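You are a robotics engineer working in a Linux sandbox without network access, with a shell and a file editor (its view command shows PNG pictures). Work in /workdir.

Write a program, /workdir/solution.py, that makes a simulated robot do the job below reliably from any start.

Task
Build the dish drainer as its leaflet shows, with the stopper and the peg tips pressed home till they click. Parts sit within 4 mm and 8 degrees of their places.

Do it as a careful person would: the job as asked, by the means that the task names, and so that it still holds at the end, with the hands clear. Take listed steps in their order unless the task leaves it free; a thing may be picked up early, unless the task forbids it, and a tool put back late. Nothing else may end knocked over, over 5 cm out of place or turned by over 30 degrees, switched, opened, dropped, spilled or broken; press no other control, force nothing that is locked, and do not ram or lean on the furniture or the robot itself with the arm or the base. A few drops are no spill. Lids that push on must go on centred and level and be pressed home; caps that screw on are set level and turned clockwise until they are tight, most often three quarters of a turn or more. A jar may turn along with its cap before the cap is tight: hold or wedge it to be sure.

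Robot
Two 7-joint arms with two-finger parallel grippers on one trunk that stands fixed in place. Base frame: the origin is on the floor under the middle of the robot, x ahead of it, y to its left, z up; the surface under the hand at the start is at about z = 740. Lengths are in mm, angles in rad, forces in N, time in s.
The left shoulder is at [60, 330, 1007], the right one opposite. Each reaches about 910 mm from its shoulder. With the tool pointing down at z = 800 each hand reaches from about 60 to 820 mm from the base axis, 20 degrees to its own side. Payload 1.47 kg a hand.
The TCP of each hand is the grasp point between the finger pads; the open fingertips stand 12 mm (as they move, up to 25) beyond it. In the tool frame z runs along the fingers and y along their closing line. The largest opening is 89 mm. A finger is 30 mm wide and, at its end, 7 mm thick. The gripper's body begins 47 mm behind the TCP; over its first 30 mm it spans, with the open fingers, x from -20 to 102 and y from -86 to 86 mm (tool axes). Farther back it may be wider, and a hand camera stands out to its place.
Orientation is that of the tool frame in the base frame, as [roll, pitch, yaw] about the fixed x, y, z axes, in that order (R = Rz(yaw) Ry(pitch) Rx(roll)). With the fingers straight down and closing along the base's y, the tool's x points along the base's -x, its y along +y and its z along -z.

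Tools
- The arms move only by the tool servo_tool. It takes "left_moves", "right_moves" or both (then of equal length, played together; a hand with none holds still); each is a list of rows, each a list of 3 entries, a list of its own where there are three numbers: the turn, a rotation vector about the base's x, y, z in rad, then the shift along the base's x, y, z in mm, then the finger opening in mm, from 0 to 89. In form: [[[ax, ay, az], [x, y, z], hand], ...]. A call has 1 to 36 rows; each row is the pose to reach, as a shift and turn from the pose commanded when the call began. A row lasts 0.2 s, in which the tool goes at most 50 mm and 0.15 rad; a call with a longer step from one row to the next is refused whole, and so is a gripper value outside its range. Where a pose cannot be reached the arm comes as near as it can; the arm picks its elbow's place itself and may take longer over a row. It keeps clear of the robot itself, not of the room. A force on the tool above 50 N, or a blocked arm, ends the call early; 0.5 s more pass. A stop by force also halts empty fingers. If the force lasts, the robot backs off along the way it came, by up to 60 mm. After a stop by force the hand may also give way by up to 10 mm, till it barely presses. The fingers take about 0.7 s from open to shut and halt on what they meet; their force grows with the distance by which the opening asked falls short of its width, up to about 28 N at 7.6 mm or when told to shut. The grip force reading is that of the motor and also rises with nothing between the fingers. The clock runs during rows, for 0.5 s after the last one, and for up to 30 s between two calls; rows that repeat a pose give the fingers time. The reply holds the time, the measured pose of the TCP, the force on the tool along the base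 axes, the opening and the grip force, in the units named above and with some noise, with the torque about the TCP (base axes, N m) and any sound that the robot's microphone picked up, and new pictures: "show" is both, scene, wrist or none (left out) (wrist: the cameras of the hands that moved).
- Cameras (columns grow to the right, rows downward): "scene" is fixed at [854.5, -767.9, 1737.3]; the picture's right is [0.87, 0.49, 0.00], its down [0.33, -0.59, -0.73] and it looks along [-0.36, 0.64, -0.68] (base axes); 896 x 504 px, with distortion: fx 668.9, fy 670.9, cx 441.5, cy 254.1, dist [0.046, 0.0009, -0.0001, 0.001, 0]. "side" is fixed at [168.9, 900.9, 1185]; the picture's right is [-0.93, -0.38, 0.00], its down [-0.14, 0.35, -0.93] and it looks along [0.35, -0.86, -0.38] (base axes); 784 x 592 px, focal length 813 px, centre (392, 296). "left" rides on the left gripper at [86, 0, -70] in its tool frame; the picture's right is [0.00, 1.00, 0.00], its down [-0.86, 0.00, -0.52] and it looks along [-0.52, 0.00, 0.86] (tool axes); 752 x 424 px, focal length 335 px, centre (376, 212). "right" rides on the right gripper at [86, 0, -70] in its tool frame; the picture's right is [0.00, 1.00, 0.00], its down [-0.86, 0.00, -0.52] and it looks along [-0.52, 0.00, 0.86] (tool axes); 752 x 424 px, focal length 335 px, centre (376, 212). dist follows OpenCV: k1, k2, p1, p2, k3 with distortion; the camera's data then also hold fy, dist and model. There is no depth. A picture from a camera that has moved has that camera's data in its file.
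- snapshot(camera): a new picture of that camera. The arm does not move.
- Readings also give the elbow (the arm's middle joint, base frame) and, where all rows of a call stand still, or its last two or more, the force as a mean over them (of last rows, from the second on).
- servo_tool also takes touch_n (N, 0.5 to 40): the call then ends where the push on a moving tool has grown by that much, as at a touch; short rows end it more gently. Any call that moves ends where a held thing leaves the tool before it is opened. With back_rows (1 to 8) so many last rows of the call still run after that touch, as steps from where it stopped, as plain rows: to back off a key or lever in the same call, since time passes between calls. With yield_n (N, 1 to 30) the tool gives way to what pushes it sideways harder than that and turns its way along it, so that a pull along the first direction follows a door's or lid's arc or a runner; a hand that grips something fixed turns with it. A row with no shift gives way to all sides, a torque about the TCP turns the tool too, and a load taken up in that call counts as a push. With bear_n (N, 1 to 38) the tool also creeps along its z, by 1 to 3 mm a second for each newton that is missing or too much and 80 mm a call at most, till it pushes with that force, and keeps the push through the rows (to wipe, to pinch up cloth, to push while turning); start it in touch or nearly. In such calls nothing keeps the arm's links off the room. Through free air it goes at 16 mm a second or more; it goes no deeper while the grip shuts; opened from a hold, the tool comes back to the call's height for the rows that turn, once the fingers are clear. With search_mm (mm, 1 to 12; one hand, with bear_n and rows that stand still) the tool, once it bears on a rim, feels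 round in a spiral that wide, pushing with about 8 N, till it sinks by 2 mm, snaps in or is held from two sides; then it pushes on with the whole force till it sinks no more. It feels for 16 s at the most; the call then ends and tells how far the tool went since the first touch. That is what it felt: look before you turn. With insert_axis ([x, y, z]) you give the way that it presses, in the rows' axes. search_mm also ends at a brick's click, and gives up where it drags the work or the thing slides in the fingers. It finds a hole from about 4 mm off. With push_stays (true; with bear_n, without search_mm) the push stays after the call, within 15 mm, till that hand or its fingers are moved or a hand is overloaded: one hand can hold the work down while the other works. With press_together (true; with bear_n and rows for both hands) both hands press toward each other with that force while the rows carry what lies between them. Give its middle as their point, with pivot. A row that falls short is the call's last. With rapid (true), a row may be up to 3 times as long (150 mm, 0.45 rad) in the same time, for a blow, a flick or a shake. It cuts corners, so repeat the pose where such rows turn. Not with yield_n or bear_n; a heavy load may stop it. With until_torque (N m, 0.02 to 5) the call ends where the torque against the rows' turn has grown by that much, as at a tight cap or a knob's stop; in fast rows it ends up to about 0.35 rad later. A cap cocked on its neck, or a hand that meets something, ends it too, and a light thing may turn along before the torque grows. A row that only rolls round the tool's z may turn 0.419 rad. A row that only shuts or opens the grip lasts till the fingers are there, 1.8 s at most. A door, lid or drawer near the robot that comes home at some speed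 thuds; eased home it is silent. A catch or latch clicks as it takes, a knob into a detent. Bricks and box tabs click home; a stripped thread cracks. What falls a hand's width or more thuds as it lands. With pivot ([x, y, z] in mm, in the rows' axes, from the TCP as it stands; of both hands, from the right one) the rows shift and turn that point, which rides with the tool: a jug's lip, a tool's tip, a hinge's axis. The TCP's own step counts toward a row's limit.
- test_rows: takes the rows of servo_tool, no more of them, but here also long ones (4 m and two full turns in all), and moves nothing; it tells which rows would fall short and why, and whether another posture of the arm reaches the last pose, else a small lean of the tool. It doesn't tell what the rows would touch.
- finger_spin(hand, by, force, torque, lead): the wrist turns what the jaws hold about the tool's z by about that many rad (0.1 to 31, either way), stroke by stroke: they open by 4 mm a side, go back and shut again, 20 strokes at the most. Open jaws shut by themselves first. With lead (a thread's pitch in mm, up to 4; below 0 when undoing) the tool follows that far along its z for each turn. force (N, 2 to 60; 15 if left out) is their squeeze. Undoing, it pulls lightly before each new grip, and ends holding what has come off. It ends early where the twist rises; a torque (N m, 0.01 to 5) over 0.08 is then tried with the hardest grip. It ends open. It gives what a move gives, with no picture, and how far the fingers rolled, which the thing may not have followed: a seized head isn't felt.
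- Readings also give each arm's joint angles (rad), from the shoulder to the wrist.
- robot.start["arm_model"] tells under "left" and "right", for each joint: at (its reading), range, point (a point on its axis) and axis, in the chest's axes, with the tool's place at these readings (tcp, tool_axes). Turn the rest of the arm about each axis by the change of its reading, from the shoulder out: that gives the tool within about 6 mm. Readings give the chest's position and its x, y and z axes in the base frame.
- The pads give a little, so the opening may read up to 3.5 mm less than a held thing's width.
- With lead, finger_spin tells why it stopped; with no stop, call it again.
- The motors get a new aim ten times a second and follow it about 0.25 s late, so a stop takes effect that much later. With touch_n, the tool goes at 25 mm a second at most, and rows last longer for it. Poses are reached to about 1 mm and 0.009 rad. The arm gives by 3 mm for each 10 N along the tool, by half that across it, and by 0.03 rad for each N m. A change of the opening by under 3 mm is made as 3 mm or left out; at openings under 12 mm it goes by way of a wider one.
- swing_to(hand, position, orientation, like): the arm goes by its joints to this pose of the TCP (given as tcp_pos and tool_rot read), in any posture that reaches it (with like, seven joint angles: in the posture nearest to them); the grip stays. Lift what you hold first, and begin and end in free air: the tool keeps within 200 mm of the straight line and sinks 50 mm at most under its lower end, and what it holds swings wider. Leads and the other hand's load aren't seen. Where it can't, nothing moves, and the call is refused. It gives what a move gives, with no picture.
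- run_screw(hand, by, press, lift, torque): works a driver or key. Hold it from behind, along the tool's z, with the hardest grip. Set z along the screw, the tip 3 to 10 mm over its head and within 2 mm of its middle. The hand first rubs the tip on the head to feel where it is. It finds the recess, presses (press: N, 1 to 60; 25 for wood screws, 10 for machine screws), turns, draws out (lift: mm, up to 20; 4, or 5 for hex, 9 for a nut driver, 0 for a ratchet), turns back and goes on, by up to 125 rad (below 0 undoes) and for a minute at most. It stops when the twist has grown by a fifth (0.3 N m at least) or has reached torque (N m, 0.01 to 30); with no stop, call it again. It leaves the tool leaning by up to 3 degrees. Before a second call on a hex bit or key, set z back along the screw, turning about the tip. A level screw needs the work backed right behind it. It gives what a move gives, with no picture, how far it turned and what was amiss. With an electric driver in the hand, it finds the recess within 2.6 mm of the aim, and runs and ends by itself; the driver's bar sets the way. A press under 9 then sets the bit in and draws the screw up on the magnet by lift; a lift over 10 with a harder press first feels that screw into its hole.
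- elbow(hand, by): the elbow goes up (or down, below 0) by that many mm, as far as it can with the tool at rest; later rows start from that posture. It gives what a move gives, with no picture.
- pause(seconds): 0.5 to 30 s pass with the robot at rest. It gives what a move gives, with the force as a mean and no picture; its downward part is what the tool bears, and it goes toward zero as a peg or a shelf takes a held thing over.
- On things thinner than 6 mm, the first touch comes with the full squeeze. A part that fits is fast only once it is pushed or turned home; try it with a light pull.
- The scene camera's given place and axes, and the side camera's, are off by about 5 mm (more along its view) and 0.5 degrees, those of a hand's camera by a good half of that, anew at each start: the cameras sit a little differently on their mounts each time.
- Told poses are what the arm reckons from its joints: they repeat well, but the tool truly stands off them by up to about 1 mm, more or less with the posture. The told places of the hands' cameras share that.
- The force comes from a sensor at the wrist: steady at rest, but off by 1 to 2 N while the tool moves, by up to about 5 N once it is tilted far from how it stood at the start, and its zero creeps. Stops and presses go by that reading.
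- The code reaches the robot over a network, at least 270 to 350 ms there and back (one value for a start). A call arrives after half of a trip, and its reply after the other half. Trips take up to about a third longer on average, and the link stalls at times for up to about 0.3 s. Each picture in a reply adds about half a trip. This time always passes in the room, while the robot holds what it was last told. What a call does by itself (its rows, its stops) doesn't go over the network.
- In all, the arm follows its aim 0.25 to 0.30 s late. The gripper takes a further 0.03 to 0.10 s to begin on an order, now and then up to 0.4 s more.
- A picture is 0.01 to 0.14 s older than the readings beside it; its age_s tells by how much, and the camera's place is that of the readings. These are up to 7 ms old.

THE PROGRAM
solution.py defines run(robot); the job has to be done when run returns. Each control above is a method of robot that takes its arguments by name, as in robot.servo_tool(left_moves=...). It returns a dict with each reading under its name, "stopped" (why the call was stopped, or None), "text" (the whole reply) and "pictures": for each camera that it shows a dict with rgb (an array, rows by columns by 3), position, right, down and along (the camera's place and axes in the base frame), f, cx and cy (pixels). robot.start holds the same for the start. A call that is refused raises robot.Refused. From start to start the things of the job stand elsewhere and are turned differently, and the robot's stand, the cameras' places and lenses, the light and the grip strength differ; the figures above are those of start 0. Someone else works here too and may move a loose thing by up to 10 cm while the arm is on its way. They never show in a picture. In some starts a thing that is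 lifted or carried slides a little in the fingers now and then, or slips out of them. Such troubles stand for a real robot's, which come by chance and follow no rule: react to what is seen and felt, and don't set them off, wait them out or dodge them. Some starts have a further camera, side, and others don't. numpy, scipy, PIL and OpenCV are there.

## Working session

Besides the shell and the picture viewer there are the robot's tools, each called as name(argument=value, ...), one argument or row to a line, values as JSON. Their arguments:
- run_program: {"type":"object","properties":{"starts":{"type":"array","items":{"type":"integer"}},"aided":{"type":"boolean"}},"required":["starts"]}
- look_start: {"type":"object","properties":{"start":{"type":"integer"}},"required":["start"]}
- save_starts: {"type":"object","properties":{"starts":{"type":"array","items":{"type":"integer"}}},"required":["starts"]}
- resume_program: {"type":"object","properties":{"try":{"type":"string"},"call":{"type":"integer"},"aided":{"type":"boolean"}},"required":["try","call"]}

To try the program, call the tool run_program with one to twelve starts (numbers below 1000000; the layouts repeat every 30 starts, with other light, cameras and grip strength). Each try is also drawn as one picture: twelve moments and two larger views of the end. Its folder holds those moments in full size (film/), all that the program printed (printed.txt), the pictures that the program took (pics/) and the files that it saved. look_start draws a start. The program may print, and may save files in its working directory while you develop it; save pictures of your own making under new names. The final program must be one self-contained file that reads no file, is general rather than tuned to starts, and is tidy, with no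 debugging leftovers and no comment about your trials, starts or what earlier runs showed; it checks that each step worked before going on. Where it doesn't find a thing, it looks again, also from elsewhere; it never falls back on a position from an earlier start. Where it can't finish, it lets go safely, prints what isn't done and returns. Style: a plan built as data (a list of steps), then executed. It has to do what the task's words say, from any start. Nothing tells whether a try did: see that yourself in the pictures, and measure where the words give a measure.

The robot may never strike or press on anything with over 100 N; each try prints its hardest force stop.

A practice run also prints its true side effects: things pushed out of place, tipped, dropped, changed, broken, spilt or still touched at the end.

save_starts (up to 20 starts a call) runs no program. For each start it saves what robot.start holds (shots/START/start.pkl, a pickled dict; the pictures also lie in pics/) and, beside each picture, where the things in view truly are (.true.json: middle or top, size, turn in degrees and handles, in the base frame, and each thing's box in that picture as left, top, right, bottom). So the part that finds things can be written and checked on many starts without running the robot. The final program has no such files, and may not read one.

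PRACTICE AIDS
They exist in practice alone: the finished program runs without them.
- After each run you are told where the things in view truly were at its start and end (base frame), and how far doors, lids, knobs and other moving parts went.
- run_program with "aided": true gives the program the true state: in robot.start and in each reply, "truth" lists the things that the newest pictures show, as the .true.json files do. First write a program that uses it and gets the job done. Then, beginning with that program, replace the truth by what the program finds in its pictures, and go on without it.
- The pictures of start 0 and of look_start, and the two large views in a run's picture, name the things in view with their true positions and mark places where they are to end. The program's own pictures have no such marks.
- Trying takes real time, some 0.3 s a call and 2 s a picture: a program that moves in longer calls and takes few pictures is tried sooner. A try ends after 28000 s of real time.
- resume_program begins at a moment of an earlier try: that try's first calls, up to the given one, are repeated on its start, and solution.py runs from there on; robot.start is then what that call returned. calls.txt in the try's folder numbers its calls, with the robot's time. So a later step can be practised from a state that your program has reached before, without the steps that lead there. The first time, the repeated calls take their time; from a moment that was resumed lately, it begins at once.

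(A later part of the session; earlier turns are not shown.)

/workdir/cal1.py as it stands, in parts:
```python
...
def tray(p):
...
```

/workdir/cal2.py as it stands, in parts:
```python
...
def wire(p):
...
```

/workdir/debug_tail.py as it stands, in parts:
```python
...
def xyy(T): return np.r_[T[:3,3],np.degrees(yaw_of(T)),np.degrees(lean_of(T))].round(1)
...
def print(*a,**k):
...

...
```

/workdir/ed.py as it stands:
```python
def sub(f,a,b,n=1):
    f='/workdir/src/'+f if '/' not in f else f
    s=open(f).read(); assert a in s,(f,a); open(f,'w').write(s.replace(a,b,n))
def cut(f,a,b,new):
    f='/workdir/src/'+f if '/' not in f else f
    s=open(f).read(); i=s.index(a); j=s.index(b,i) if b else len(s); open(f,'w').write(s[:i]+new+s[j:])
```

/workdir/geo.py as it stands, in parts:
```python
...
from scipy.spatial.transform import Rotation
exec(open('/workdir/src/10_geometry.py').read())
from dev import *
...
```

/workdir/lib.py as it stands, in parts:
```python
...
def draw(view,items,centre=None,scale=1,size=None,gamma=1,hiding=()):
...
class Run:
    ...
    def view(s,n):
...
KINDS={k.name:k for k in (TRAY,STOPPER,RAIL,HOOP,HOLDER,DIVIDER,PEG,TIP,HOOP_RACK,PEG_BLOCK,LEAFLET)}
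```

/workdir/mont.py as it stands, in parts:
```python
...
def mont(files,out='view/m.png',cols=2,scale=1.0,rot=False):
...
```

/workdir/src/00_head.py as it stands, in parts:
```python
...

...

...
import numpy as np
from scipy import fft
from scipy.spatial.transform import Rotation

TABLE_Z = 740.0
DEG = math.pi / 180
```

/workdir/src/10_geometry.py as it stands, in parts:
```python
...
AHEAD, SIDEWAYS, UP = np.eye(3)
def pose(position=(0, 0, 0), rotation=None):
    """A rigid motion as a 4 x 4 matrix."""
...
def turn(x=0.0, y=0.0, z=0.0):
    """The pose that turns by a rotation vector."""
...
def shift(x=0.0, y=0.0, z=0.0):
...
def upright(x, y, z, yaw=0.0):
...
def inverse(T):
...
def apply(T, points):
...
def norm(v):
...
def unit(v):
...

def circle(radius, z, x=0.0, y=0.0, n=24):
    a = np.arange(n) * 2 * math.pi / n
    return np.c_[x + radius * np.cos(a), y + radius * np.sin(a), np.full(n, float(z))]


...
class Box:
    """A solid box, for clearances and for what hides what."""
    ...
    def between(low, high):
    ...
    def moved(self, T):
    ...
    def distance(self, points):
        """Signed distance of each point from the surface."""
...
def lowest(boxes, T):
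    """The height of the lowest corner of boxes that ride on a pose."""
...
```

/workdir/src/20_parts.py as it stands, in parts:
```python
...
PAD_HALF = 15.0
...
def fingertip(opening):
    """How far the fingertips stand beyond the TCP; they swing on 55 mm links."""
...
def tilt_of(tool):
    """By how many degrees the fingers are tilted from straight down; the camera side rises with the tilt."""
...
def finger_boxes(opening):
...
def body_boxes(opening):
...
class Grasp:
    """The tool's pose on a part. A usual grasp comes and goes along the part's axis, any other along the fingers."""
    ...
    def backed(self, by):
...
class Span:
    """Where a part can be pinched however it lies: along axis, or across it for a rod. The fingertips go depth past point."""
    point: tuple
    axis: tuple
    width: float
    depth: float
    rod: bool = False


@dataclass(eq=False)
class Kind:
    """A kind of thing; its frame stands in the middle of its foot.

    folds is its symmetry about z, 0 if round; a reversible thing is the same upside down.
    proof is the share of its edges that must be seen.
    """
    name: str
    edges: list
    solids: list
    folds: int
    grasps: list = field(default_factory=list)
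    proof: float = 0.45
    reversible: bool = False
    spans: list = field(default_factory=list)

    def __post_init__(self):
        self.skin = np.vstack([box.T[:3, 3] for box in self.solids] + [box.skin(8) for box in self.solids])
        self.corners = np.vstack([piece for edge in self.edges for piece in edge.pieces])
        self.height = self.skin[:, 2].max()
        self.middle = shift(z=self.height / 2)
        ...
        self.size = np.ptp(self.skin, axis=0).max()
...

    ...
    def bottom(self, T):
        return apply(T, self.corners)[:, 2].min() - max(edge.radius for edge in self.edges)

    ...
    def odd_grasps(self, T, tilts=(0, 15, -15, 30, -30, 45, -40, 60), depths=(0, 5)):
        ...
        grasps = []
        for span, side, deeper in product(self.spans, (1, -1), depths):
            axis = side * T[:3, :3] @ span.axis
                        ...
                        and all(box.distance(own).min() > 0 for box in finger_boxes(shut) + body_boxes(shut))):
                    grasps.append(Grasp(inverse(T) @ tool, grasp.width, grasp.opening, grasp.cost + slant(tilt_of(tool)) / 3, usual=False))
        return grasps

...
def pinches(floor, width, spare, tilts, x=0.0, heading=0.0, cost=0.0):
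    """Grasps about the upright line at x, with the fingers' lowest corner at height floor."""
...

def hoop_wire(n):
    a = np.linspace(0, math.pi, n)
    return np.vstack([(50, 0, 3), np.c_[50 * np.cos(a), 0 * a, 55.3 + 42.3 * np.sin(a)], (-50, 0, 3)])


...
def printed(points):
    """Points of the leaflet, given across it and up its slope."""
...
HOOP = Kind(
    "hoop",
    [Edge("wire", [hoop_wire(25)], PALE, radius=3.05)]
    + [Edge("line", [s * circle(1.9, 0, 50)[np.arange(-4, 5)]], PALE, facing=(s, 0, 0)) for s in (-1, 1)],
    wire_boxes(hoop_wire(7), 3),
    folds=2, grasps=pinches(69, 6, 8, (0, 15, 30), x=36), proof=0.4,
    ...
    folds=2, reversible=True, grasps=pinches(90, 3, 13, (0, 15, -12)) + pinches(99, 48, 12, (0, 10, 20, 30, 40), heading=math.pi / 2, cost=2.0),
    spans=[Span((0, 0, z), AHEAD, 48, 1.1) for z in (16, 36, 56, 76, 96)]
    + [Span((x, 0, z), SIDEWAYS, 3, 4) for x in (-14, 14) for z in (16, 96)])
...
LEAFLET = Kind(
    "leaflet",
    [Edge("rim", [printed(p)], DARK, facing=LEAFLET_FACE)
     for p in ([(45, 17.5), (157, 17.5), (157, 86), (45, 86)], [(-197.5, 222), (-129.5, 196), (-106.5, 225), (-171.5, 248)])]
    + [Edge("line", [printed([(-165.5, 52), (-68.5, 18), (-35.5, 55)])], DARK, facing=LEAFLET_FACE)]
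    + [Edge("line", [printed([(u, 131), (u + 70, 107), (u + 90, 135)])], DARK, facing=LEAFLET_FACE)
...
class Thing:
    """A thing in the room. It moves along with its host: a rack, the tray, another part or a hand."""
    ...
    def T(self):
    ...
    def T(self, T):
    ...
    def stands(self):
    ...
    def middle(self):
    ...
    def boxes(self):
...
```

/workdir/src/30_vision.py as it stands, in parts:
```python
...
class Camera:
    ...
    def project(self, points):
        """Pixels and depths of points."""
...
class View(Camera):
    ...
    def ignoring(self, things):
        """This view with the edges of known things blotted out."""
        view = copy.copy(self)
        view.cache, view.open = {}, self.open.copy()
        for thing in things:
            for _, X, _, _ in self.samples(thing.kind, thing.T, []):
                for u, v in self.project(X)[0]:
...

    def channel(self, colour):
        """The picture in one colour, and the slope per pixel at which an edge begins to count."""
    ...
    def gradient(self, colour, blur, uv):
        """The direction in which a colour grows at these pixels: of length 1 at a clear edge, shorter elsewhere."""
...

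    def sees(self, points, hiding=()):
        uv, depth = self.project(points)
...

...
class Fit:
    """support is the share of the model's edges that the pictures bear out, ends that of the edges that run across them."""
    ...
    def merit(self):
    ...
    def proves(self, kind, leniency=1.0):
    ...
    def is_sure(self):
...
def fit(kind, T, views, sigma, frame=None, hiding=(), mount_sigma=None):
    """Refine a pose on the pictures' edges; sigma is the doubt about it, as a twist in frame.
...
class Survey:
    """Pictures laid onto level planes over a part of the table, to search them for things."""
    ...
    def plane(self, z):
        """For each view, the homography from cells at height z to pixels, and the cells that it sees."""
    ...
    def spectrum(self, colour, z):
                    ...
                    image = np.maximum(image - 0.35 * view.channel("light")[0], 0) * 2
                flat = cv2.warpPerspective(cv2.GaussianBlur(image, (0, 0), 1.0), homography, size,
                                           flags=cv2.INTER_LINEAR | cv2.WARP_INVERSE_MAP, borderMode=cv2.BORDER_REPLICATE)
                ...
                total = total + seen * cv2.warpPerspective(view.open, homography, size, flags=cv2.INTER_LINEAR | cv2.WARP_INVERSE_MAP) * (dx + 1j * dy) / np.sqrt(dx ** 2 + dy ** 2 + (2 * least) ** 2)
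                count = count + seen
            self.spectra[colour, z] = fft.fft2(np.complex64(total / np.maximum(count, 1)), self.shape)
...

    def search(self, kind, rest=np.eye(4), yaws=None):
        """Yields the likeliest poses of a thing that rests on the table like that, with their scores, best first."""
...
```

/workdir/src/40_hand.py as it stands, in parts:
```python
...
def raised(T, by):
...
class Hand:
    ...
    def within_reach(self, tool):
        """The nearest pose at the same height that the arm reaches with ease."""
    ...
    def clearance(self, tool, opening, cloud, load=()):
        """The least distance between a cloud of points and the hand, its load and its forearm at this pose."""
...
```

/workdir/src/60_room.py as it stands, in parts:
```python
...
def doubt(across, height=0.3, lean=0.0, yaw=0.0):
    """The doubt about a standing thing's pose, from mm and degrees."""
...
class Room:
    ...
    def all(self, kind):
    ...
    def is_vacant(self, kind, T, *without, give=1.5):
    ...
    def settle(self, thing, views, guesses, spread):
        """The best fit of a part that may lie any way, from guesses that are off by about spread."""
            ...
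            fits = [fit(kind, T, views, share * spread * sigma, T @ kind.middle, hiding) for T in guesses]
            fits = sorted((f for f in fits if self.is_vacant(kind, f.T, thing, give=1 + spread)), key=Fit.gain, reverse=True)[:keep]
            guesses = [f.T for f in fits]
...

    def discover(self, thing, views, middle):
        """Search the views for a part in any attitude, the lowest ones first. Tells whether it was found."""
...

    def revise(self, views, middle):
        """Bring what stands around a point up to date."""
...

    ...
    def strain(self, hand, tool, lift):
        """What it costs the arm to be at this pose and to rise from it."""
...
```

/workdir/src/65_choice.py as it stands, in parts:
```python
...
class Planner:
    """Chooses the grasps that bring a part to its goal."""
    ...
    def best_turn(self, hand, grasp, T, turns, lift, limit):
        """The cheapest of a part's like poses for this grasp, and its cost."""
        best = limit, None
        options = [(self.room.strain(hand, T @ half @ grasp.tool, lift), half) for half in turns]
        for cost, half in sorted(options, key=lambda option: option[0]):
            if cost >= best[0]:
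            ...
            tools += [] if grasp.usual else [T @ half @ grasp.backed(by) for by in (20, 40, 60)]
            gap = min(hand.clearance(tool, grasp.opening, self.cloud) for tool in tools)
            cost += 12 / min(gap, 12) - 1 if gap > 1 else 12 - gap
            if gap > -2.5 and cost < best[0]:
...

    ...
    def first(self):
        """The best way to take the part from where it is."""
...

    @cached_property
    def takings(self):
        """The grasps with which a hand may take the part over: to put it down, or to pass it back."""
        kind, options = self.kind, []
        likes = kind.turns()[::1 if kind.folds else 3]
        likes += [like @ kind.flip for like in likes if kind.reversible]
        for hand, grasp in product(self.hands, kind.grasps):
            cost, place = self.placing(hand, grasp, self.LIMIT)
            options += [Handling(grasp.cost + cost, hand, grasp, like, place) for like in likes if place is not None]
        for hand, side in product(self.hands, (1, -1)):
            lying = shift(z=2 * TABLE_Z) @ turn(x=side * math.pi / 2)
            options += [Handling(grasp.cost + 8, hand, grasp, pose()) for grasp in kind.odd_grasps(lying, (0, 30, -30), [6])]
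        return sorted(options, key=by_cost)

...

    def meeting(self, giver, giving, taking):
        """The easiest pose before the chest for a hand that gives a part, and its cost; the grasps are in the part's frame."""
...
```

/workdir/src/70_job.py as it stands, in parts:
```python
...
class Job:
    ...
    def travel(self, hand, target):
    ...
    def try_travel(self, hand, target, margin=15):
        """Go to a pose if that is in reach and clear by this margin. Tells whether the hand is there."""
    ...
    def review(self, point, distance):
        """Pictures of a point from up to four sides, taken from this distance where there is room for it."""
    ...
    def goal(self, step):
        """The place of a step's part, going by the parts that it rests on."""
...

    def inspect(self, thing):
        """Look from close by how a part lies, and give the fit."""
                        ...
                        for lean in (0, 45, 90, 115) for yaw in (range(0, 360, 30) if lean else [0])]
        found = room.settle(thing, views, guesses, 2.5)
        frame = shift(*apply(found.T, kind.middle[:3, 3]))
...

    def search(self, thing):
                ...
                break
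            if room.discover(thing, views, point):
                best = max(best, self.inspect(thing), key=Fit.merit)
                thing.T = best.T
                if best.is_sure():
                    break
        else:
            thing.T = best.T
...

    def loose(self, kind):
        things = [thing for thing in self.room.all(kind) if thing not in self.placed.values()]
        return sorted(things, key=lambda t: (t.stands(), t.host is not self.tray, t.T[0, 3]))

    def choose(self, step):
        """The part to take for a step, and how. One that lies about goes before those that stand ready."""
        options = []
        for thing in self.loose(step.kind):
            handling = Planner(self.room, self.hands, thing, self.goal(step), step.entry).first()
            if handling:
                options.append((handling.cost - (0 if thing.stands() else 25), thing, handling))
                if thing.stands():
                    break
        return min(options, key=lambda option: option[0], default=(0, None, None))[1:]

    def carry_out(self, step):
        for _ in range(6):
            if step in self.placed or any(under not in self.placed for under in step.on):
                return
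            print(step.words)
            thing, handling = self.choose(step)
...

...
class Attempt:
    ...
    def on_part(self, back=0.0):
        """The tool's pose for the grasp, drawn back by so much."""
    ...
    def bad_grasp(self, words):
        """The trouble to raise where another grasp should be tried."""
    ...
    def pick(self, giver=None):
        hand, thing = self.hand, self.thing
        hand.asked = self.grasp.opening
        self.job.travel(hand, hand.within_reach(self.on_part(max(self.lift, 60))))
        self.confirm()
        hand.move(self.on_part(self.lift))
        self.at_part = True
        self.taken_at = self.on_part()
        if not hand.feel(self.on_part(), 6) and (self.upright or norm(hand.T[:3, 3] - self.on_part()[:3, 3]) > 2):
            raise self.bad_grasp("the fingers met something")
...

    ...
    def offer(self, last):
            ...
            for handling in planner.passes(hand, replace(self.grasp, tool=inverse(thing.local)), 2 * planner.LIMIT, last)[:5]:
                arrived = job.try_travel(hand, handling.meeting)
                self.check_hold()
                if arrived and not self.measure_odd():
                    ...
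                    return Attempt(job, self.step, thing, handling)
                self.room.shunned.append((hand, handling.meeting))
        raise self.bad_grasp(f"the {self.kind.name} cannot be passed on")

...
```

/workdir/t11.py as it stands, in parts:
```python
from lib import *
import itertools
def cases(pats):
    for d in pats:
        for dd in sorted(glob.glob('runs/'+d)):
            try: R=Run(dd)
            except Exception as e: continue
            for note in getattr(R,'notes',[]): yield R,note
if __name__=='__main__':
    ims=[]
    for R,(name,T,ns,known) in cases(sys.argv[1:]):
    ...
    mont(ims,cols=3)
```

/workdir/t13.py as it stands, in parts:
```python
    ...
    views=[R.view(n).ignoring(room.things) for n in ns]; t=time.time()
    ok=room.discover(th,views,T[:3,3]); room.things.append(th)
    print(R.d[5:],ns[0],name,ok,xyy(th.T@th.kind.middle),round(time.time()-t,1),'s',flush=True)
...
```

View /workdir/view/m.png

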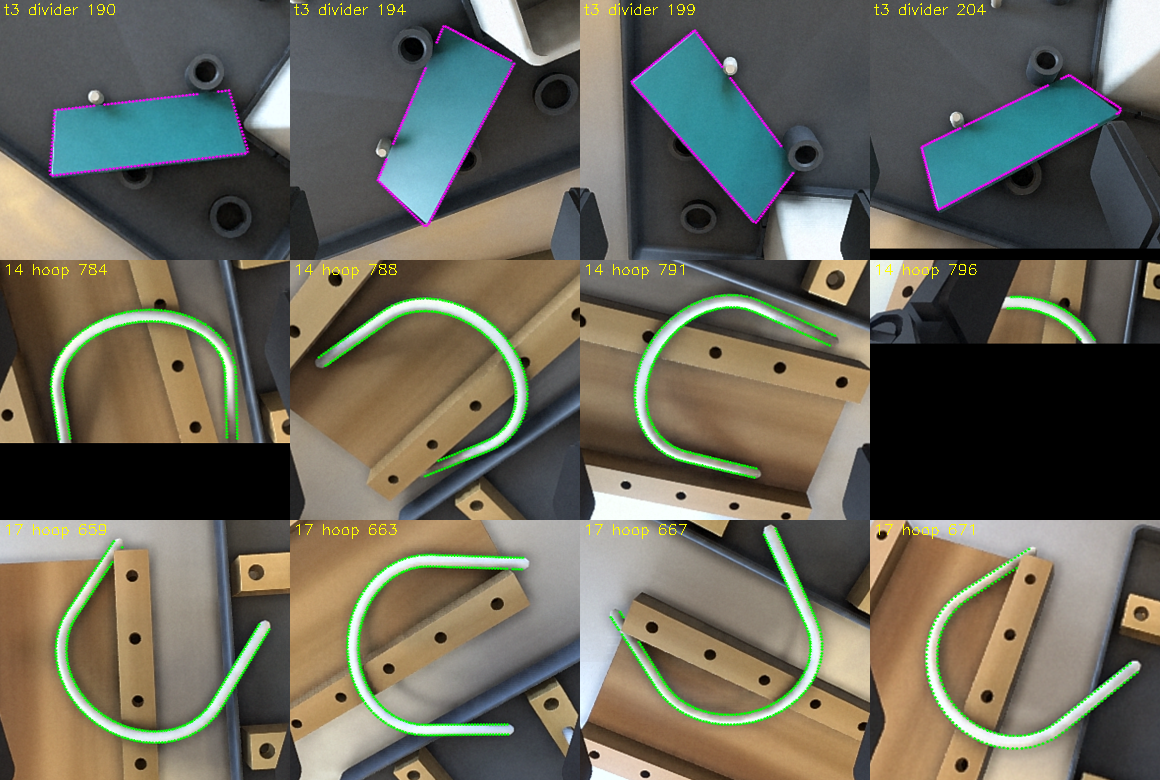

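```bash
cd /workdir && cat > t18.py <<'EOF'
from t13 import *
R=Run('024_start3'); name,T,ns,known=R.notes[3]; k=KINDS[name]
print(T.round(2), np.degrees(np.arcsin(T[2,:3])))
for span in k.spans:
  for side in (1,-1):
    closing=side*T[:3,:3]@span.axis
    faces=[f for f in T[:3,:3].T if abs(f@closing)<.5]; top=max(faces+[-f for f in faces],key=lambda f:f[2])
    frame=pose(apply(T,span.point),np.c_[np.cross(closing,top),closing,top])
    g=pinches(-span.depth,span.width,13,(0,))[0]; tool=frame@g.tool
    print(span.point,round(norm(closing[:2]),2),round(lowest(finger_boxes(span.width)+finger_boxes(g.opening),tool),1),round(lowest(body_boxes(g.opening),tool),1),round(tilt_of(tool)))
EOF
python3 t18.py
```

```text
[[  0.57   0.48   0.67 414.51]
 [  0.52   0.42  -0.74  -8.93]
 [ -0.64   0.77  -0.   761.29]
 [  0.     0.     0.     1.  ]] [-39.6   50.4   -0.19]
(0, 0, 16) 0.77 738.2 757.7 0
(0, 0, 16) 0.77 738.2 757.7 0
(0, 0, 36) 0.77 738.1 757.7 0
(0, 0, 36) 0.77 738.1 757.7 0
(0, 0, 56) 0.77 738.1 757.6 0
(0, 0, 56) 0.77 738.1 757.6 0
(0, 0, 76) 0.77 738.0 757.5 0
(0, 0, 76) 0.77 738.0 757.5 0
(0, 0, 96) 0.77 737.9 757.5 0
(0, 0, 96) 0.77 737.9 757.5 0
(-14, 0, 16) 0.64 755.5 759.0 0
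(-14, 0, 16) 0.64 755.5 759.0 0
(-14, 0, 96) 0.64 755.3 758.7 0
(-14, 0, 96) 0.64 755.3 758.7 0
(14, 0, 16) 0.64 737.7 741.1 0
(14, 0, 16) 0.64 737.7 741.1 0
(14, 0, 96) 0.64 737.4 740.9 0
(14, 0, 96) 0.64 737.4 740.9 0
```

```bash
cd /workdir && cat > e.py <<'EOF'
from ed import *
sub('00_head.py','from scipy.spatial.transform','from scipy.spatial import KDTree\nfrom scipy.spatial.transform')
sub('10_geometry.py','''def circle(''','''def triads(triangles):
    """For each triangle, the axes of a frame that is fixed to it."""
    along = unit(triangles[:, 1] - triangles[:, 0])
    normal = unit(np.cross(along, triangles[:, 2] - triangles[:, 0]))
    return np.stack([along, np.cross(normal, along), normal], axis=-1)


def sides(triangles):
    return np.linalg.norm(triangles - np.roll(triangles, 1, axis=1), axis=-1)


def circle(''')
sub('30_vision.py','''    def sees(self''','''    @cached_property
    def ridges(self):
        """How much each pixel looks like the middle of a thin white line, from 0 to 1."""
        image, least = self.channel("light")
        image = cv2.GaussianBlur(image, (0, 0), 1.0)
        steps = [np.rint(far * way).astype(int) for way in circle(1, 0, n=16)[:8, :2] for far in (4, 6)]
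        rise = np.max([image - np.maximum(np.roll(image, step, (0, 1)), np.roll(image, -step, (0, 1))) for step in steps], axis=0)
        rise = np.maximum(rise, 0) / (4 * least)
        white = cv2.blur(np.ptp(self.rgb, axis=-1), (3, 3)) < 0.22 * image
        return np.float32(white * cv2.erode(self.open, np.ones((3, 3))) * rise ** 2 / (1 + rise ** 2))

    def sees(self''')
sub('30_vision.py','''    def search(self, kind''','''    def wires(self, wire, known):
        """The likeliest poses of a bent white wire that may lie any way, best first. known lists the boxes of other things."""
        zs, size, volume = TABLE_Z + self.cell * np.arange(1, 56), (len(self.ys), len(self.xs)), []
        for z in zs:
            seen = [(cv2.resize(np.float32(seen), size) > 0.99, self.laid(view.ridges, homography)) for view, homography, seen in self.plane(z)]
            volume.append(sum(a * b for a, b in seen) / np.maximum(sum(a for a, _ in seen), 3))
        volume, origin = np.dstack(volume), np.array([self.xs[0], self.ys[0], zs[0]])
        peaks = np.argwhere((volume > 0.3) & (volume >= ndimage.maximum_filter(volume, 3)))
        points = origin + self.cell * peaks[np.argsort(-volume[tuple(peaks.T)])]
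        points = points[np.min([box.distance(points) for box in known], axis=0) > 1.5][:400]
        if len(points) < 3:
            return []
        found = np.random.default_rng(0).choice(points, (400000, 3))
        found = found[((sides(found) > 30) & (sides(found) < 120)).all(axis=1)][:8000]
        model = np.array(list(product(wire, repeat=3)))
        match = model[KDTree(sides(model)).query(sides(found), 4)[1].ravel()]
        found = found.repeat(4, axis=0)
        rotations = triads(found) @ triads(match).transpose(0, 2, 1)
        places = found.mean(axis=1) - (rotations @ match.mean(axis=1)[..., None])[..., 0]
        traces = wire @ rotations.transpose(0, 2, 1) + places[:, None]
        scores = ndimage.map_coordinates(ndimage.maximum_filter(volume, 2) ** 2, ((traces - origin) / self.cell).T, order=1).mean(axis=0)
        poses = []
        while len(poses) < 6 and scores.max(initial=0) > 0.03:
            best = scores.argmax()
            poses.append(pose(places[best], rotations[best]))
            scores[np.linalg.norm(traces[:, [0, -1]].mean(axis=1) - traces[best, [0, -1]].mean(axis=0), axis=1) < 10] = 0
        return poses

    def laid(self, image, homography):
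        return cv2.warpPerspective(image, homography, (len(self.ys), len(self.xs)),
                                   flags=cv2.INTER_LINEAR | cv2.WARP_INVERSE_MAP, borderMode=cv2.BORDER_REPLICATE)

    def search(self, kind''')
cut('30_vision.py','                flat = cv2.warpPerspective(','                count = count + seen','''                dx, dy = np.gradient(cv2.GaussianBlur(self.laid(cv2.GaussianBlur(image, (0, 0), 1.0), homography), (0, 0), 0.8))
                seen = cv2.resize(np.float32(seen), size) > 0.99
                total = total + seen * self.laid(view.open, homography) * (dx + 1j * dy) / np.sqrt(dx ** 2 + dy ** 2 + (2 * least) ** 2)
''')
sub('00_head.py','from scipy import fft','from scipy import fft, ndimage')
EOF
python3 e.py; cat > t19.py <<'EOF'
from t13 import *
W=np.vstack([[(50,0,z) for z in (3,12,21,30,38,47)],hoop_wire(17)[1:-1],[(-50,0,z) for z in (47,38,30,21,12,3)]])
ims=[]
for a in sys.argv[1:]:
    d,idx=a.split(':'); R=Run(d)
    for i in (idx.split(',') if idx else [i for i,n in enumerate(R.notes) if n[0]=='hoop']):
        name,T,ns,known=R.notes[int(i)]; k=KINDS[name]
        room=Room(); room.things=[Thing(KINDS[n],t) for n,t in known]; th=Thing(k,T)
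        views=[R.view(n).ignoring(room.things) for n in ns]; t=time.time()
        v=views[0]; ray=v.T[:3,2]; m=v.T[:3,3]+ray*(740-v.T[2,3])/ray[2]
        ps=Survey(views,m[:2]-260,m[:2]+260).wires(W,room.boxes()); t1=time.time()-t
        f=room.settle(th,views,ps,4)
        print(d,i,ns[0],m[:2].round(),len(ps),[tuple(xyy(p@k.middle)[:3].round().astype(int).tolist()) for p in ps[:3]],'->',xyy(f.T@k.middle),round(f.support,2),f.count,'%.1f %.1f s'%(t1,time.time()-t),flush=True)
EOF
python3 t14.py 023_start14: ; python3 t19.py 024_start14:2,4,26 024_start17:6,8,10,12,14,15,17,19 023_start14: 2>&1 | tail -20
```

```text
023_start14 [(0, 'rail', 97, 4), (1, 'rail', 113, 4), (2, 'rail', 176, 4), (3, 'rail', 193, 4), (4, 'hoop', 256, 4), (5, 'hoop', 335, 4)]
024_start14 2 240 [471. 271.] 6 [(430, 250, 792), (573, 60, 804), (572, 54, 804)] -> [573.6  60.1 797.8 -73.6 133.1] 0.61 455 2.5 4.0 s
024_start14 4 286 [469. 241.] 6 [(578, 46, 789), (578, 46, 791), (576, 35, 792)] -> [429.9 249.1 788.8  94.6  22.5] 0.0 0 2.4 2.9 s
024_start14 26 768 [473. 112.] 6 [(555, 146, 775), (434, 254, 756), (550, 142, 779)] -> [433.8 253.9 754.6 -95.6  77.4] 0.8 377 2.4 3.8 s
024_start17 6 318 [484. 296.] 6 [(599, 535, 810), (600, 515, 809), (596, 530, 824)] -> [598.  537.4 812.1 -13.5 166.5] 0.44 343 2.5 4.0 s
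024_start17 8 353 [419.   1.] 6 [(642, 18, 820), (639, 39, 825), (635, 26, 824)] -> [644.8  40.9 820.1 -39.1 107. ] 0.54 390 2.7 4.4 s
024_start17 10 384 [ 585. -427.] 6 [(572, -490, 755), (576, -398, 779), (582, -435, 782)] -> [ 590.  -507.7  794.2   41.5   42. ] 0.18 851 2.0 3.4 s
024_start17 12 419 [526. 352.] 6 [(609, 592, 757), (608, 589, 769), (610, 589, 762)] -> [608.2 594.4 763.5 -17.3  90.3] 0.94 372 2.2 3.8 s
024_start17 14 457 [779. 107.] 6 [(773, 64, 776), (779, 225, 805), (790, 255, 814)] -> [778.7 106.6 830.4 -75.8  74.8] 0.0 0 2.5 3.0 s
024_start17 15 476 [ 739. -321.] 6 [(755, -538, 811), (764, -530, 797), (760, -529, 798)] -> [ 768.9 -547.   803.1  -66.6   99.2] 0.44 348 3.0 4.7 s
024_start17 17 510 [738. 320.] 6 [(603, 550, 811), (616, 592, 750), (601, 594, 743)] -> [ 608.   597.2  757.6 -156.4   89.2] 0.54 422 2.9 4.6 s
024_start17 19 644 [573. 215.] 6 [(563, 293, 759), (566, 292, 759), (564, 295, 760)] -> [562.9 293.1 758.3  54.4  85.8] 0.88 588 2.9 4.7 s
023_start14 4 256 [453. 155.] 6 [(428, 106, 761), (427, 103, 756), (432, 105, 773)] -> [ 427.1  104.4  760.5 -179.7   82.2] 0.92 621 2.8 4.8 s
023_start14 5 335 [457. 189.] 6 [(427, 106, 764), (431, 106, 769), (424, 103, 761)] -> [426.9 103.8 759.6   0.2  82.2] 0.95 516 2.8 5.0 s
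```

```bash
cd /workdir && cat > e.py <<'EOF'
from ed import *
sub('30_vision.py','''        """This view with the edges of known things blotted out."""
        view = copy.copy(self)
        view.cache, view.open = {}, self.open.copy()
        for thing in things:
''','''        """This view with the edges of known things blotted out, and the leaflet's drawings dimmed."""
        view = copy.copy(self)
        view.cache, view.open = {}, self.open.copy()
        for thing in sorted(things, key=lambda thing: thing.kind is not LEAFLET):
            if thing.kind is LEAFLET:
                uv, depth = self.project(apply(thing.T, printed(product(range(-210, 211, 30), range(0, 301, 30)))))
                if (depth > 20).any():
                    cv2.fillConvexPoly(view.open, cv2.convexHull(np.int32(uv[depth > 20])), 0.5)
''')
sub('30_vision.py','''    def wires(self, wire, known):''','''    def wires(self, wire, known):''')
EOF
python3 e.py; cat >> t19.py <<'EOF'
        if 'v' in os.environ.get('V',''):
            for p in ps[:3]:
                g=fit(k,p,views,4*np.r_[1,1,1,.02,.02,.02],p@k.middle,room.boxes()); print('      ',xyy(g.T@k.middle),round(g.support,2),g.count,room.is_vacant(k,g.T,give=5),room.is_vacant(k,g.T,give=3.5))
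EOF
sed -i '1a import os' t19.py; V=v python3 t19.py 024_start14:2,4,26 024_start17:6,17 2>&1 | tail -20
```

```text
024_start14 2 240 [471. 271.] 6 [(430, 250, 789), (425, 252, 776), (435, 255, 803)] -> [429.5 248.9 788.5 -85.9  22.5] 0.66 314 2.6 4.4 s
       [429.5 248.9 788.5 -85.9  22.5] 0.66 314 True True
       [429.4 248.9 788.1 -85.9  22.6] 0.66 315 True False
       [429.6 248.9 788.9 -85.8  22.4] 0.66 317 True True
024_start14 4 286 [469. 241.] 6 [(431, 252, 794), (430, 246, 782), (435, 249, 804)] -> [430.6 249.6 789.7 -84.9  21.6] 0.58 290 2.7 4.4 s
       [430.8 249.7 790.1 -84.9  21.5] 0.59 290 True True
       [432.9 249.  783.6  89.4  21.4] 0.5 282 False False
       [430.9 249.6 790.7  95.2  21.5] 0.57 297 True True
024_start14 26 768 [473. 112.] 6 [(434, 254, 757), (432, 256, 754), (554, 143, 781)] -> [433.8 253.9 754.6 -95.6  77.4] 0.8 377 2.9 4.7 s
       [433.8 253.9 754.7  84.5  77.5] 0.8 378 True True
       [433.8 253.9 754.6  84.4  77.4] 0.8 378 True True
       [ 553.6  143.1  774.6 -110.4  126.5] 0.81 576 False False
024_start17 6 318 [484. 296.] 6 [(604, 545, 813), (596, 529, 815), (597, 527, 809)] -> [598.  551.6 810.6 -12.8 175.4] 0.55 370 2.6 4.0 s
       [597.3 549.9 811.1 -14.4 174.3] 0.5 375 True True
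       [ 596.5  530.3  812.9 -162.4  122.6] 0.38 377 True True
       [597.1 524.1 811.1  37.3 110.7] 0.35 366 True True
024_start17 17 510 [738. 320.] 6 [(635, 546, 808), (619, 598, 754), (611, 595, 779)] -> [608.6 594.1 764.4 162.6  90.8] 0.93 422 3.0 4.8 s
       [634.7 544.5 810.3  14.5 137.5] 0.34 494 True True
       [612.3 596.1 759.6  55.   89.2] 0.47 446 True True
       [605.9 595.2 767.9 156.1  95. ] 0.61 420 True True
```

```bash
cd /workdir && cat > t18.py <<'EOF'
from t13 import *
R=Run('024_start14'); name,T,ns,known=R.notes[26]; k=KINDS[name]
room=Room(); room.things=[Thing(KINDS[n],t) for n,t in known]
views=[R.view(n) for n in ns]
W=np.vstack([[(50,0,z) for z in (3,12,21,30,38,47)],hoop_wire(17)[1:-1],[(-50,0,z) for z in (47,38,30,21,12,3)]])
ps=Survey([v.ignoring(room.things) for v in views],(213,-148),(733,372)).wires(W,room.boxes())
g=fit(k,ps[2],views,4*np.r_[1,1,1,.02,.02,.02],ps[2]@k.middle,room.boxes())
P=apply(g.T,k.skin)
for t in room.things:
    d=[round(b.distance(P).min(),1) for b in t.boxes()]
    if min(d)<3: print(t.kind.name,xyy(t.T),d)
print(k.bottom(g.T))
L=room.all(LEAFLET)[0]; f=fit(LEAFLET,L.T,views,doubt(5,3,2,2)); print(xyy(L.T),xyy(f.T),f.support)
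mont([draw(v,[(k,g.T),(LEAFLET,L.T)],scale=.8) for v in views],cols=2)
EOF
python3 t18.py
```

```text
hoop rack [ 459.8  284.2  739.  -174.9    0. ] [np.float64(6.2), np.float64(-0.1), np.float64(-0.8)]
737.214834753425
[587.3 133.8 739.7 -90.9   0. ] [588.  134.  739.6 -90.9   0.9] 0.8071426953684039
```

View /workdir/view/m.png

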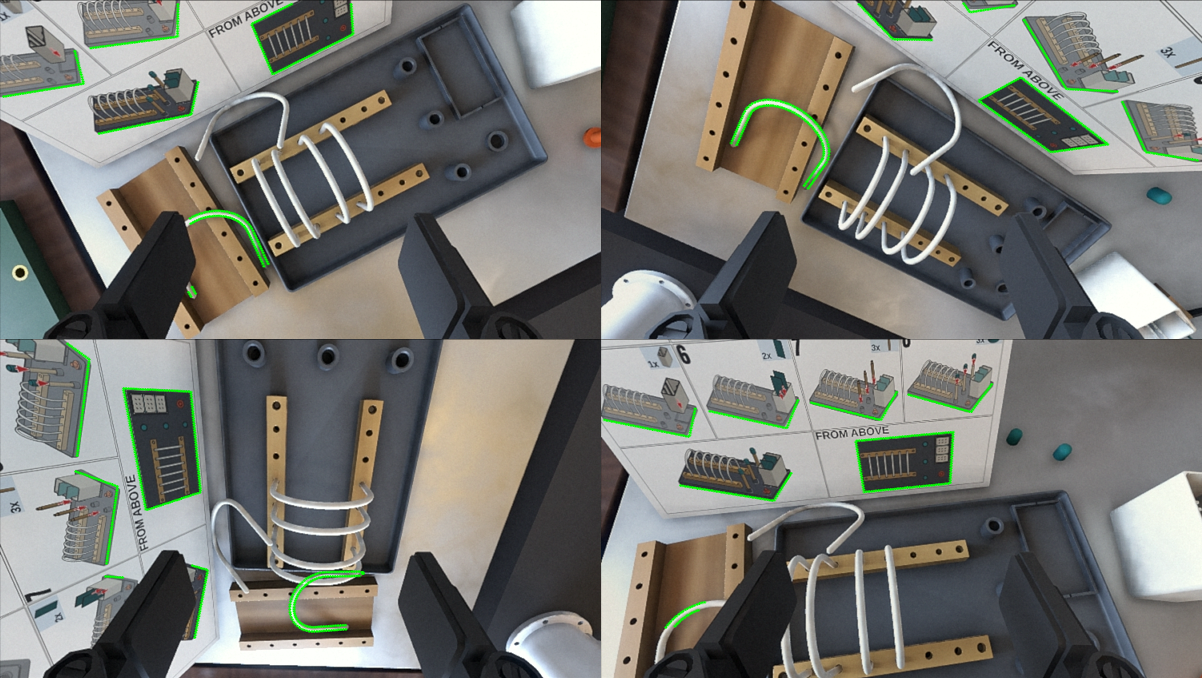

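```bash
cd /workdir && cat > e.py <<'EOF'
from ed import *
sub('20_parts.py','''        self.corners = np.vstack([piece for edge in self.edges for piece in edge.pieces])
''','')
sub('20_parts.py','''        return apply(T, self.corners)[:, 2].min() - max(edge.radius for edge in self.edges)''','''        return min(apply(T, piece)[:, 2].min() - edge.radius for edge in self.edges for piece in edge.pieces)''')
sub('20_parts.py','''def hoop_wire(n):
    a = np.linspace(0, math.pi, n)
    return np.vstack([(50, 0, 3), np.c_[50 * np.cos(a), 0 * a, 55.3 + 42.3 * np.sin(a)], (-50, 0, 3)])
''','''def hoop_wire(on_arch, on_leg=1):
    """Points along the middle of a hoop's wire."""
    a, leg = np.linspace(0, math.pi, on_arch), np.linspace((50, 0, 3), (50, 0, 55.3), on_leg, endpoint=False)
    return np.vstack([leg, np.c_[50 * np.cos(a), 0 * a, 55.3 + 42.3 * np.sin(a)], leg[::-1] * (-1, 1, 1)])
''')
cut('60_room.py','    def discover(','    def revise(','''    def hunches(self, kind, views, middle):
        """Yields lists of poses at which the views may show a fallen part, the lowest attitudes first."""
        if kind is HOOP:
            yield Survey(views, middle[:2] - 330, middle[:2] + 330).wires(hoop_wire(17, 6), self.boxes())
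        rests = kind.rests()
        searches = [(views, rests[:3] + [pose()])]
        searches += [([view], [raised(rest, lift) for rest in rests]) for lift in (0, 30) for view in views[:2] if kind is not HOOP]
        for group, poses in searches:
            survey = Survey(group, middle[:2] - 250, middle[:2] + 250)
            hints = [hint for T in poses for hint in islice(survey.search(kind, T), 3) if self.is_vacant(kind, hint[1], give=7)]
            yield [T for _, T in sorted(hints, key=lambda hint: -hint[0])[:16]]

    def discover(self, thing, views, middle):
        """Search the views for a part in any attitude. Tells whether it was found."""
        best = self.settle(thing, views, [thing.T], 5)
        for guesses in self.hunches(thing.kind, views, middle):
            if best.merit() > 0.6:
                break
            best = max(best, self.settle(thing, views, guesses, 5), key=Fit.gain)
            print("   tier", len(guesses), xyy(best.T @ thing.kind.middle), round(best.support, 2), best.count)
        thing.T = best.T
        return best.proves(thing.kind)

''')
sub('30_vision.py','len(poses) < 6','len(poses) < 8')
# grasps on leaning parts
sub('20_parts.py','''    """Where a part can be pinched however it lies: along axis, or across it for a rod. The fingertips go depth past point."""''',
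'''    """Where a part can be pinched however it lies: along axis, or across it for a rod. The fingertips go depth past point.

    The edges of a plate can also be pinched somewhat askew.
    """''')
sub('20_parts.py','''    rod: bool = False
''','''    rod: bool = False
    edges: bool = False

    def frames(self, T):
        """Yields the ways to pinch a part at this pose: a frame with y along the closing line, the width and the depth."""
        for side in (1, -1):
            axis = side * T[:3, :3] @ self.axis
            closing = np.cross(UP, axis) if self.rod else axis
            if norm(closing[:2]) < (0.3 if self.rod else 0.5):
                continue
            closing = unit(closing)
            faces = [np.cross(closing, axis)] if self.rod else [face for face in T[:3, :3].T if abs(face @ closing) < 0.5]
            top = max(faces + [-face for face in faces], key=lambda face: face[2])
            frame, roll = pose(apply(T, self.point), np.c_[np.cross(closing, top), closing, top]), math.asin(closing[2])
            for askew in (0, roll / 2, roll) if self.edges and abs(roll) > 4 * DEG else [0]:
                if abs(askew) < 28 * DEG:
                    yield frame @ turn(x=-askew), self.width * math.cos(askew), self.depth + self.width / 2 * abs(math.sin(askew))
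''')
cut('20_parts.py','        for span, side, deeper in product(','                    grasps.append(Grasp(inverse(T)','''        ways = [(span, *way) for span in self.spans for way in span.frames(T)]
        for (span, frame, width, depth), deeper in product(ways, depths):
            cost = 1 + norm(span.point - self.middle[:3, 3]) / 40 - deeper / 3 + 3 * abs(frame[2, 1]) + (depth - span.depth) / 3
            for grasp in pinches(-depth - deeper, width, 13, tilts, cost=cost):
                tool = frame @ grasp.tool
                sunk = TABLE_Z + 0.3 - lowest(finger_boxes(width) + finger_boxes(grasp.opening), tool)
                tool = shift(z=max(sunk, 0)) @ tool
                own = apply(inverse(tool) @ T, self.skin)
                shut = width * (1.42 if span.rod else 1) + 3
                if (sunk < 1.5 and -50 < tilt_of(tool) < 75 and lowest(body_boxes(grasp.opening), tool) > TABLE_Z + 4
                        and all(box.distance(own).min() > 0 for box in finger_boxes(shut) + body_boxes(shut))):
''')
sub('20_parts.py','AHEAD, 48, 1.1) for z','AHEAD, 48, 1.1, edges=True) for z')
# nothing else between the jaws
sub('65_choice.py','''            gap = min(hand.clearance(tool, grasp.opening, self.cloud) for tool in tools)
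''','''            gap = min(hand.clearance(tool, grasp.opening, self.cloud, () if grasp.usual else [jaws]) for tool in tools)
''')
sub('65_choice.py','''        best = limit, None
''','''        best = limit, None
        jaws = Box.between((-PAD_HALF, -grasp.opening / 2, -20), (PAD_HALF, grasp.opening / 2, fingertip(grasp.width) - 3))
''')
EOF
python3 e.py; sed -i 's/^W=.*/W=hoop_wire(17,6)/; s/-260/-330/; s/+260/+330/' t19.py;  V=v python3 t19.py 024_start14:26 024_start17:6 2>&1 | tail; python3 t17.py 024_start3:3 024_start14:3,27 024_start17:20
```

```text
024_start14 26 768 [473. 112.] 8 [(435, 253, 757), (436, 251, 764), (549, 147, 781)] -> [433.8 253.9 754.6 -95.6  77.4] 0.8 377 2.7 4.4 s
       [433.8 253.9 754.6 -95.6  77.4] 0.8 377 True True
       [433.8 253.9 754.8 -95.5  77.6] 0.8 378 True True
       [553.5 143.1 774.8  69.4 126.2] 0.8 577 False False
024_start17 6 318 [484. 296.] 8 [(606, 590, 767), (605, 584, 773), (602, 582, 770)] -> [607.4 593.  764.8 -17.6  89.1] 0.94 300 3.3 4.8 s
       [607.4 592.8 764.8 -17.6  88.9] 0.94 298 True True
       [607.3 592.6 765.1 162.5  88.9] 0.94 300 True True
       [607.2 592.5 765.  162.3  88.5] 0.94 298 True True
024_start3 3 divider [ 452.   -50.5  761.1 -137.8   89.8] 136 grasps; gaps [4.4 4.4 4.4 4.4 1.  1. ] tilt 0 | left odd [29.5 -0.  16.  85.6 90. ] cost 9.3 pass | right usual [  0.    0.  114.5   0.  180. ] cost 4.5 put 6.0
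024_start14 3 hoop [429.5 248.8 788.8  94.5  22.5] 100 grasps; gaps [15.3 11.3 10.2  8.9  8.1  7.7] tilt 67 | right odd [51.8 17.4 38.  86.3 90. ] cost 10.5 pass | left usual [-36.    0.   93.7 180.  180. ] cost 3.4 put 2.0
024_start14 27 hoop [433.6 253.3 755.   84.3  77. ] 208 grasps; gaps [6.8 6.8 6.6 6.6 5.5 4.7] tilt 27 | left odd [  5.7  26.  103.  150.6 101.2] cost 20.5 put 11.6
024_start17 20 hoop [ 562.9  293.2  757.8 -125.6   85.6] 228 grasps; gaps [4.8 4.8 4.3 4.3 3.8 3.7] tilt 25 | left odd [ 50.   26.7  43.7  90.  120. ] cost 14.1 pass | right usual [-33.4   0.   96.7 180.  165. ] cost 7.6 put 3.6
```

```bash
cd /workdir && cat > t18.py <<'EOF'
from t13 import *
R=Run('024_start14'); name,T,ns,known=R.notes[26]; k=KINDS[name]
room=Room(); room.things=[Thing(KINDS[n],t) for n,t in known]
views=[R.view(n) for n in ns]
ps=Survey([v.ignoring(room.things) for v in views],(143,-218),(803,442)).wires(hoop_wire(17,6),room.boxes())
for p in ps:
    g=fit(k,p,views,4*np.r_[1,1,1,.02,.02,.02],p@k.middle,room.boxes())
    if g.T[0,3]>500 and g.support>.7: break
P=apply(g.T,k.skin)
for t in room.things:
    d=[round(float(b.distance(P).min()),1) for b in t.boxes()]
    if min(d)<3: print(t.kind.name,xyy(t.T),d)
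print(k.bottom(g.T))
EOF
python3 t18.py
```

```text
tray [453.2  14.6 739.5 -90.1   0.1] [2.8, 249.9, 162.1, 2.2, 14.0, 247.5, 184.1, 244.5, 212.7, 184.1, 121.8, 45.8, 165.7, 109.8, 140.0, 161.1, 202.8]
leaflet [587.3 133.8 739.7 -90.9   0. ] [-6.0, 58.1, -0.6]
hoop [454.2 126.  744.9  -0.4   0.3] [9.5, -0.6, 6.7, 26.8, 49.7, 70.3, 85.8, 93.8]
740.699035223523
```

```bash
cd /workdir && cat > e.py <<'EOF'
from ed import *
sub('60_room.py','''if self.is_vacant(kind, f.T, thing, give=1 + spread)), key=Fit.gain, reverse=True)[:keep]''','''if self.is_vacant(kind, f.T, thing, *self.all(LEAFLET), give=1 + spread)),
                          key=Fit.gain, reverse=True)[:keep]''')
sub('60_room.py','''        """Search the views for a part in any attitude. Tells whether it was found."""''','''        """The best fit that the views give of a part that may lie anywhere about a point."""''')
sub('60_room.py','''        thing.T = best.T
        return best.proves(thing.kind)
''','''        return best
''')
cut('70_job.py','    def inspect(','        found = room.settle(','''    def inspect(self, kind, T):
        """Look from close by how a part lies, and give the fit."""
        room, thing = self.room, Thing(kind, T)
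        room.things.append(thing)
        views = self.review(thing.middle(), max(190, 1.4 * kind.size))
        room.things.remove(thing)
        if not views:
            return Fit(T)
        guesses = [T, T @ kind.flip]
        if kind.small:
            guesses += [upright(*thing.middle(), yaw * DEG) @ turn(y=lean * DEG) @ inverse(kind.middle)
                        for lean in (0, 45, 90, 115) for yaw in (range(0, 360, 30) if lean else [0])]
''')
sub('70_job.py','''            if room.discover(thing, views, point):
                best = max(best, self.inspect(thing), key=Fit.merit)
                thing.T = best.T
                if best.is_sure():
                    break
''','''            hunch = room.discover(thing, views, point)
            if hunch.proves(thing.kind):
                best = max(best, self.inspect(thing.kind, hunch.T), key=Fit.merit)
            if best.is_sure():
                thing.T = best.T
                break
''')
cut('70_job.py','    def loose(','    def carry_out(','''    def loose(self, kind):
        """The parts still to be placed: first those fallen onto the tray, then those that stand ready, then the rest."""
        def rank(thing):
            x, y, _ = apply(inverse(self.tray.T), thing.middle())
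            return 0 if abs(x) < 200 and abs(y) < 130 else 1 if thing.stands() else 2

        things = [thing for thing in self.room.all(kind) if thing not in self.placed.values()]
        return sorted(things, key=lambda thing: (rank(thing), thing.T[0, 3]))

    def choose(self, step):
        """The part to take for a step, and how."""
        options = []
        for thing in self.loose(step.kind):
            handling = Planner(self.room, self.hands, thing, self.goal(step), step.entry).first()
            if handling and handling.cost < 25:
                return thing, handling
            options += [(thing, handling)] if handling else []
        return min(options, key=lambda option: option[1].cost, default=(None, None))

''')
sub('70_job.py','''        hand.asked = self.grasp.opening
        self.job.travel(hand, hand.within_reach(self.on_part(max(self.lift, 60))))
''','''        hand.asked, self.taken_at = self.grasp.opening, self.on_part()
        try:
            self.job.travel(hand, hand.within_reach(self.on_part(max(self.lift, 60))))
        except Trouble as trouble:
            raise self.bad_grasp(str(trouble))
''')
sub('70_job.py','''        self.taken_at = self.on_part()
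        if not hand.feel''','''        if not hand.feel''')
sub('70_job.py','''                arrived = job.try_travel(hand, handling.meeting)
''','''                arrived = job.try_travel(hand, planner.lowered(handling, thing.local))
''')
sub('65_choice.py','''    def meeting(self''','''    def lowered(self, handling, held):
        """The giver's pose for a meeting, as near over the table as there is room for."""
        taker, grasp = handling.hand, handling.grasp
        for drop in (150, 120, 90, 60, 30):
            giving = raised(handling.meeting, -drop)
            tools = [(taker.other, giving)] + [(taker, giving @ held @ handling.pick @ grasp.backed(by)) for by in (0, 60)]
            load = [box.moved(held) for box in self.kind.solids]
            if (lowest(load, giving) > TABLE_Z + 50 and taker.other.clearance(giving, 0, self.cloud, load) > 25
                    and all(self.room.strain(hand, tool, 0) < 6 and hand.clearance(tool, 60, self.cloud) > 25
                            and lowest(body_boxes(60), tool) > TABLE_Z + 60 for hand, tool in tools)):
                return giving
        return handling.meeting

    def meeting(self''')
sub('70_job.py','''                self.room.shunned.append((hand, handling.meeting))''','''                self.room.shunned.append((hand, handling.meeting))''')
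EOF
python3 e.py; sed -i "s/ok=room.discover(th,views,T\[:3,3\]);/f=room.discover(th,views,T[:3,3]); th.T=f.T; ok=round(f.support,2);/" t13.py; ./build.sh dbg exp5.py
```

```text
2046 solution.py
```

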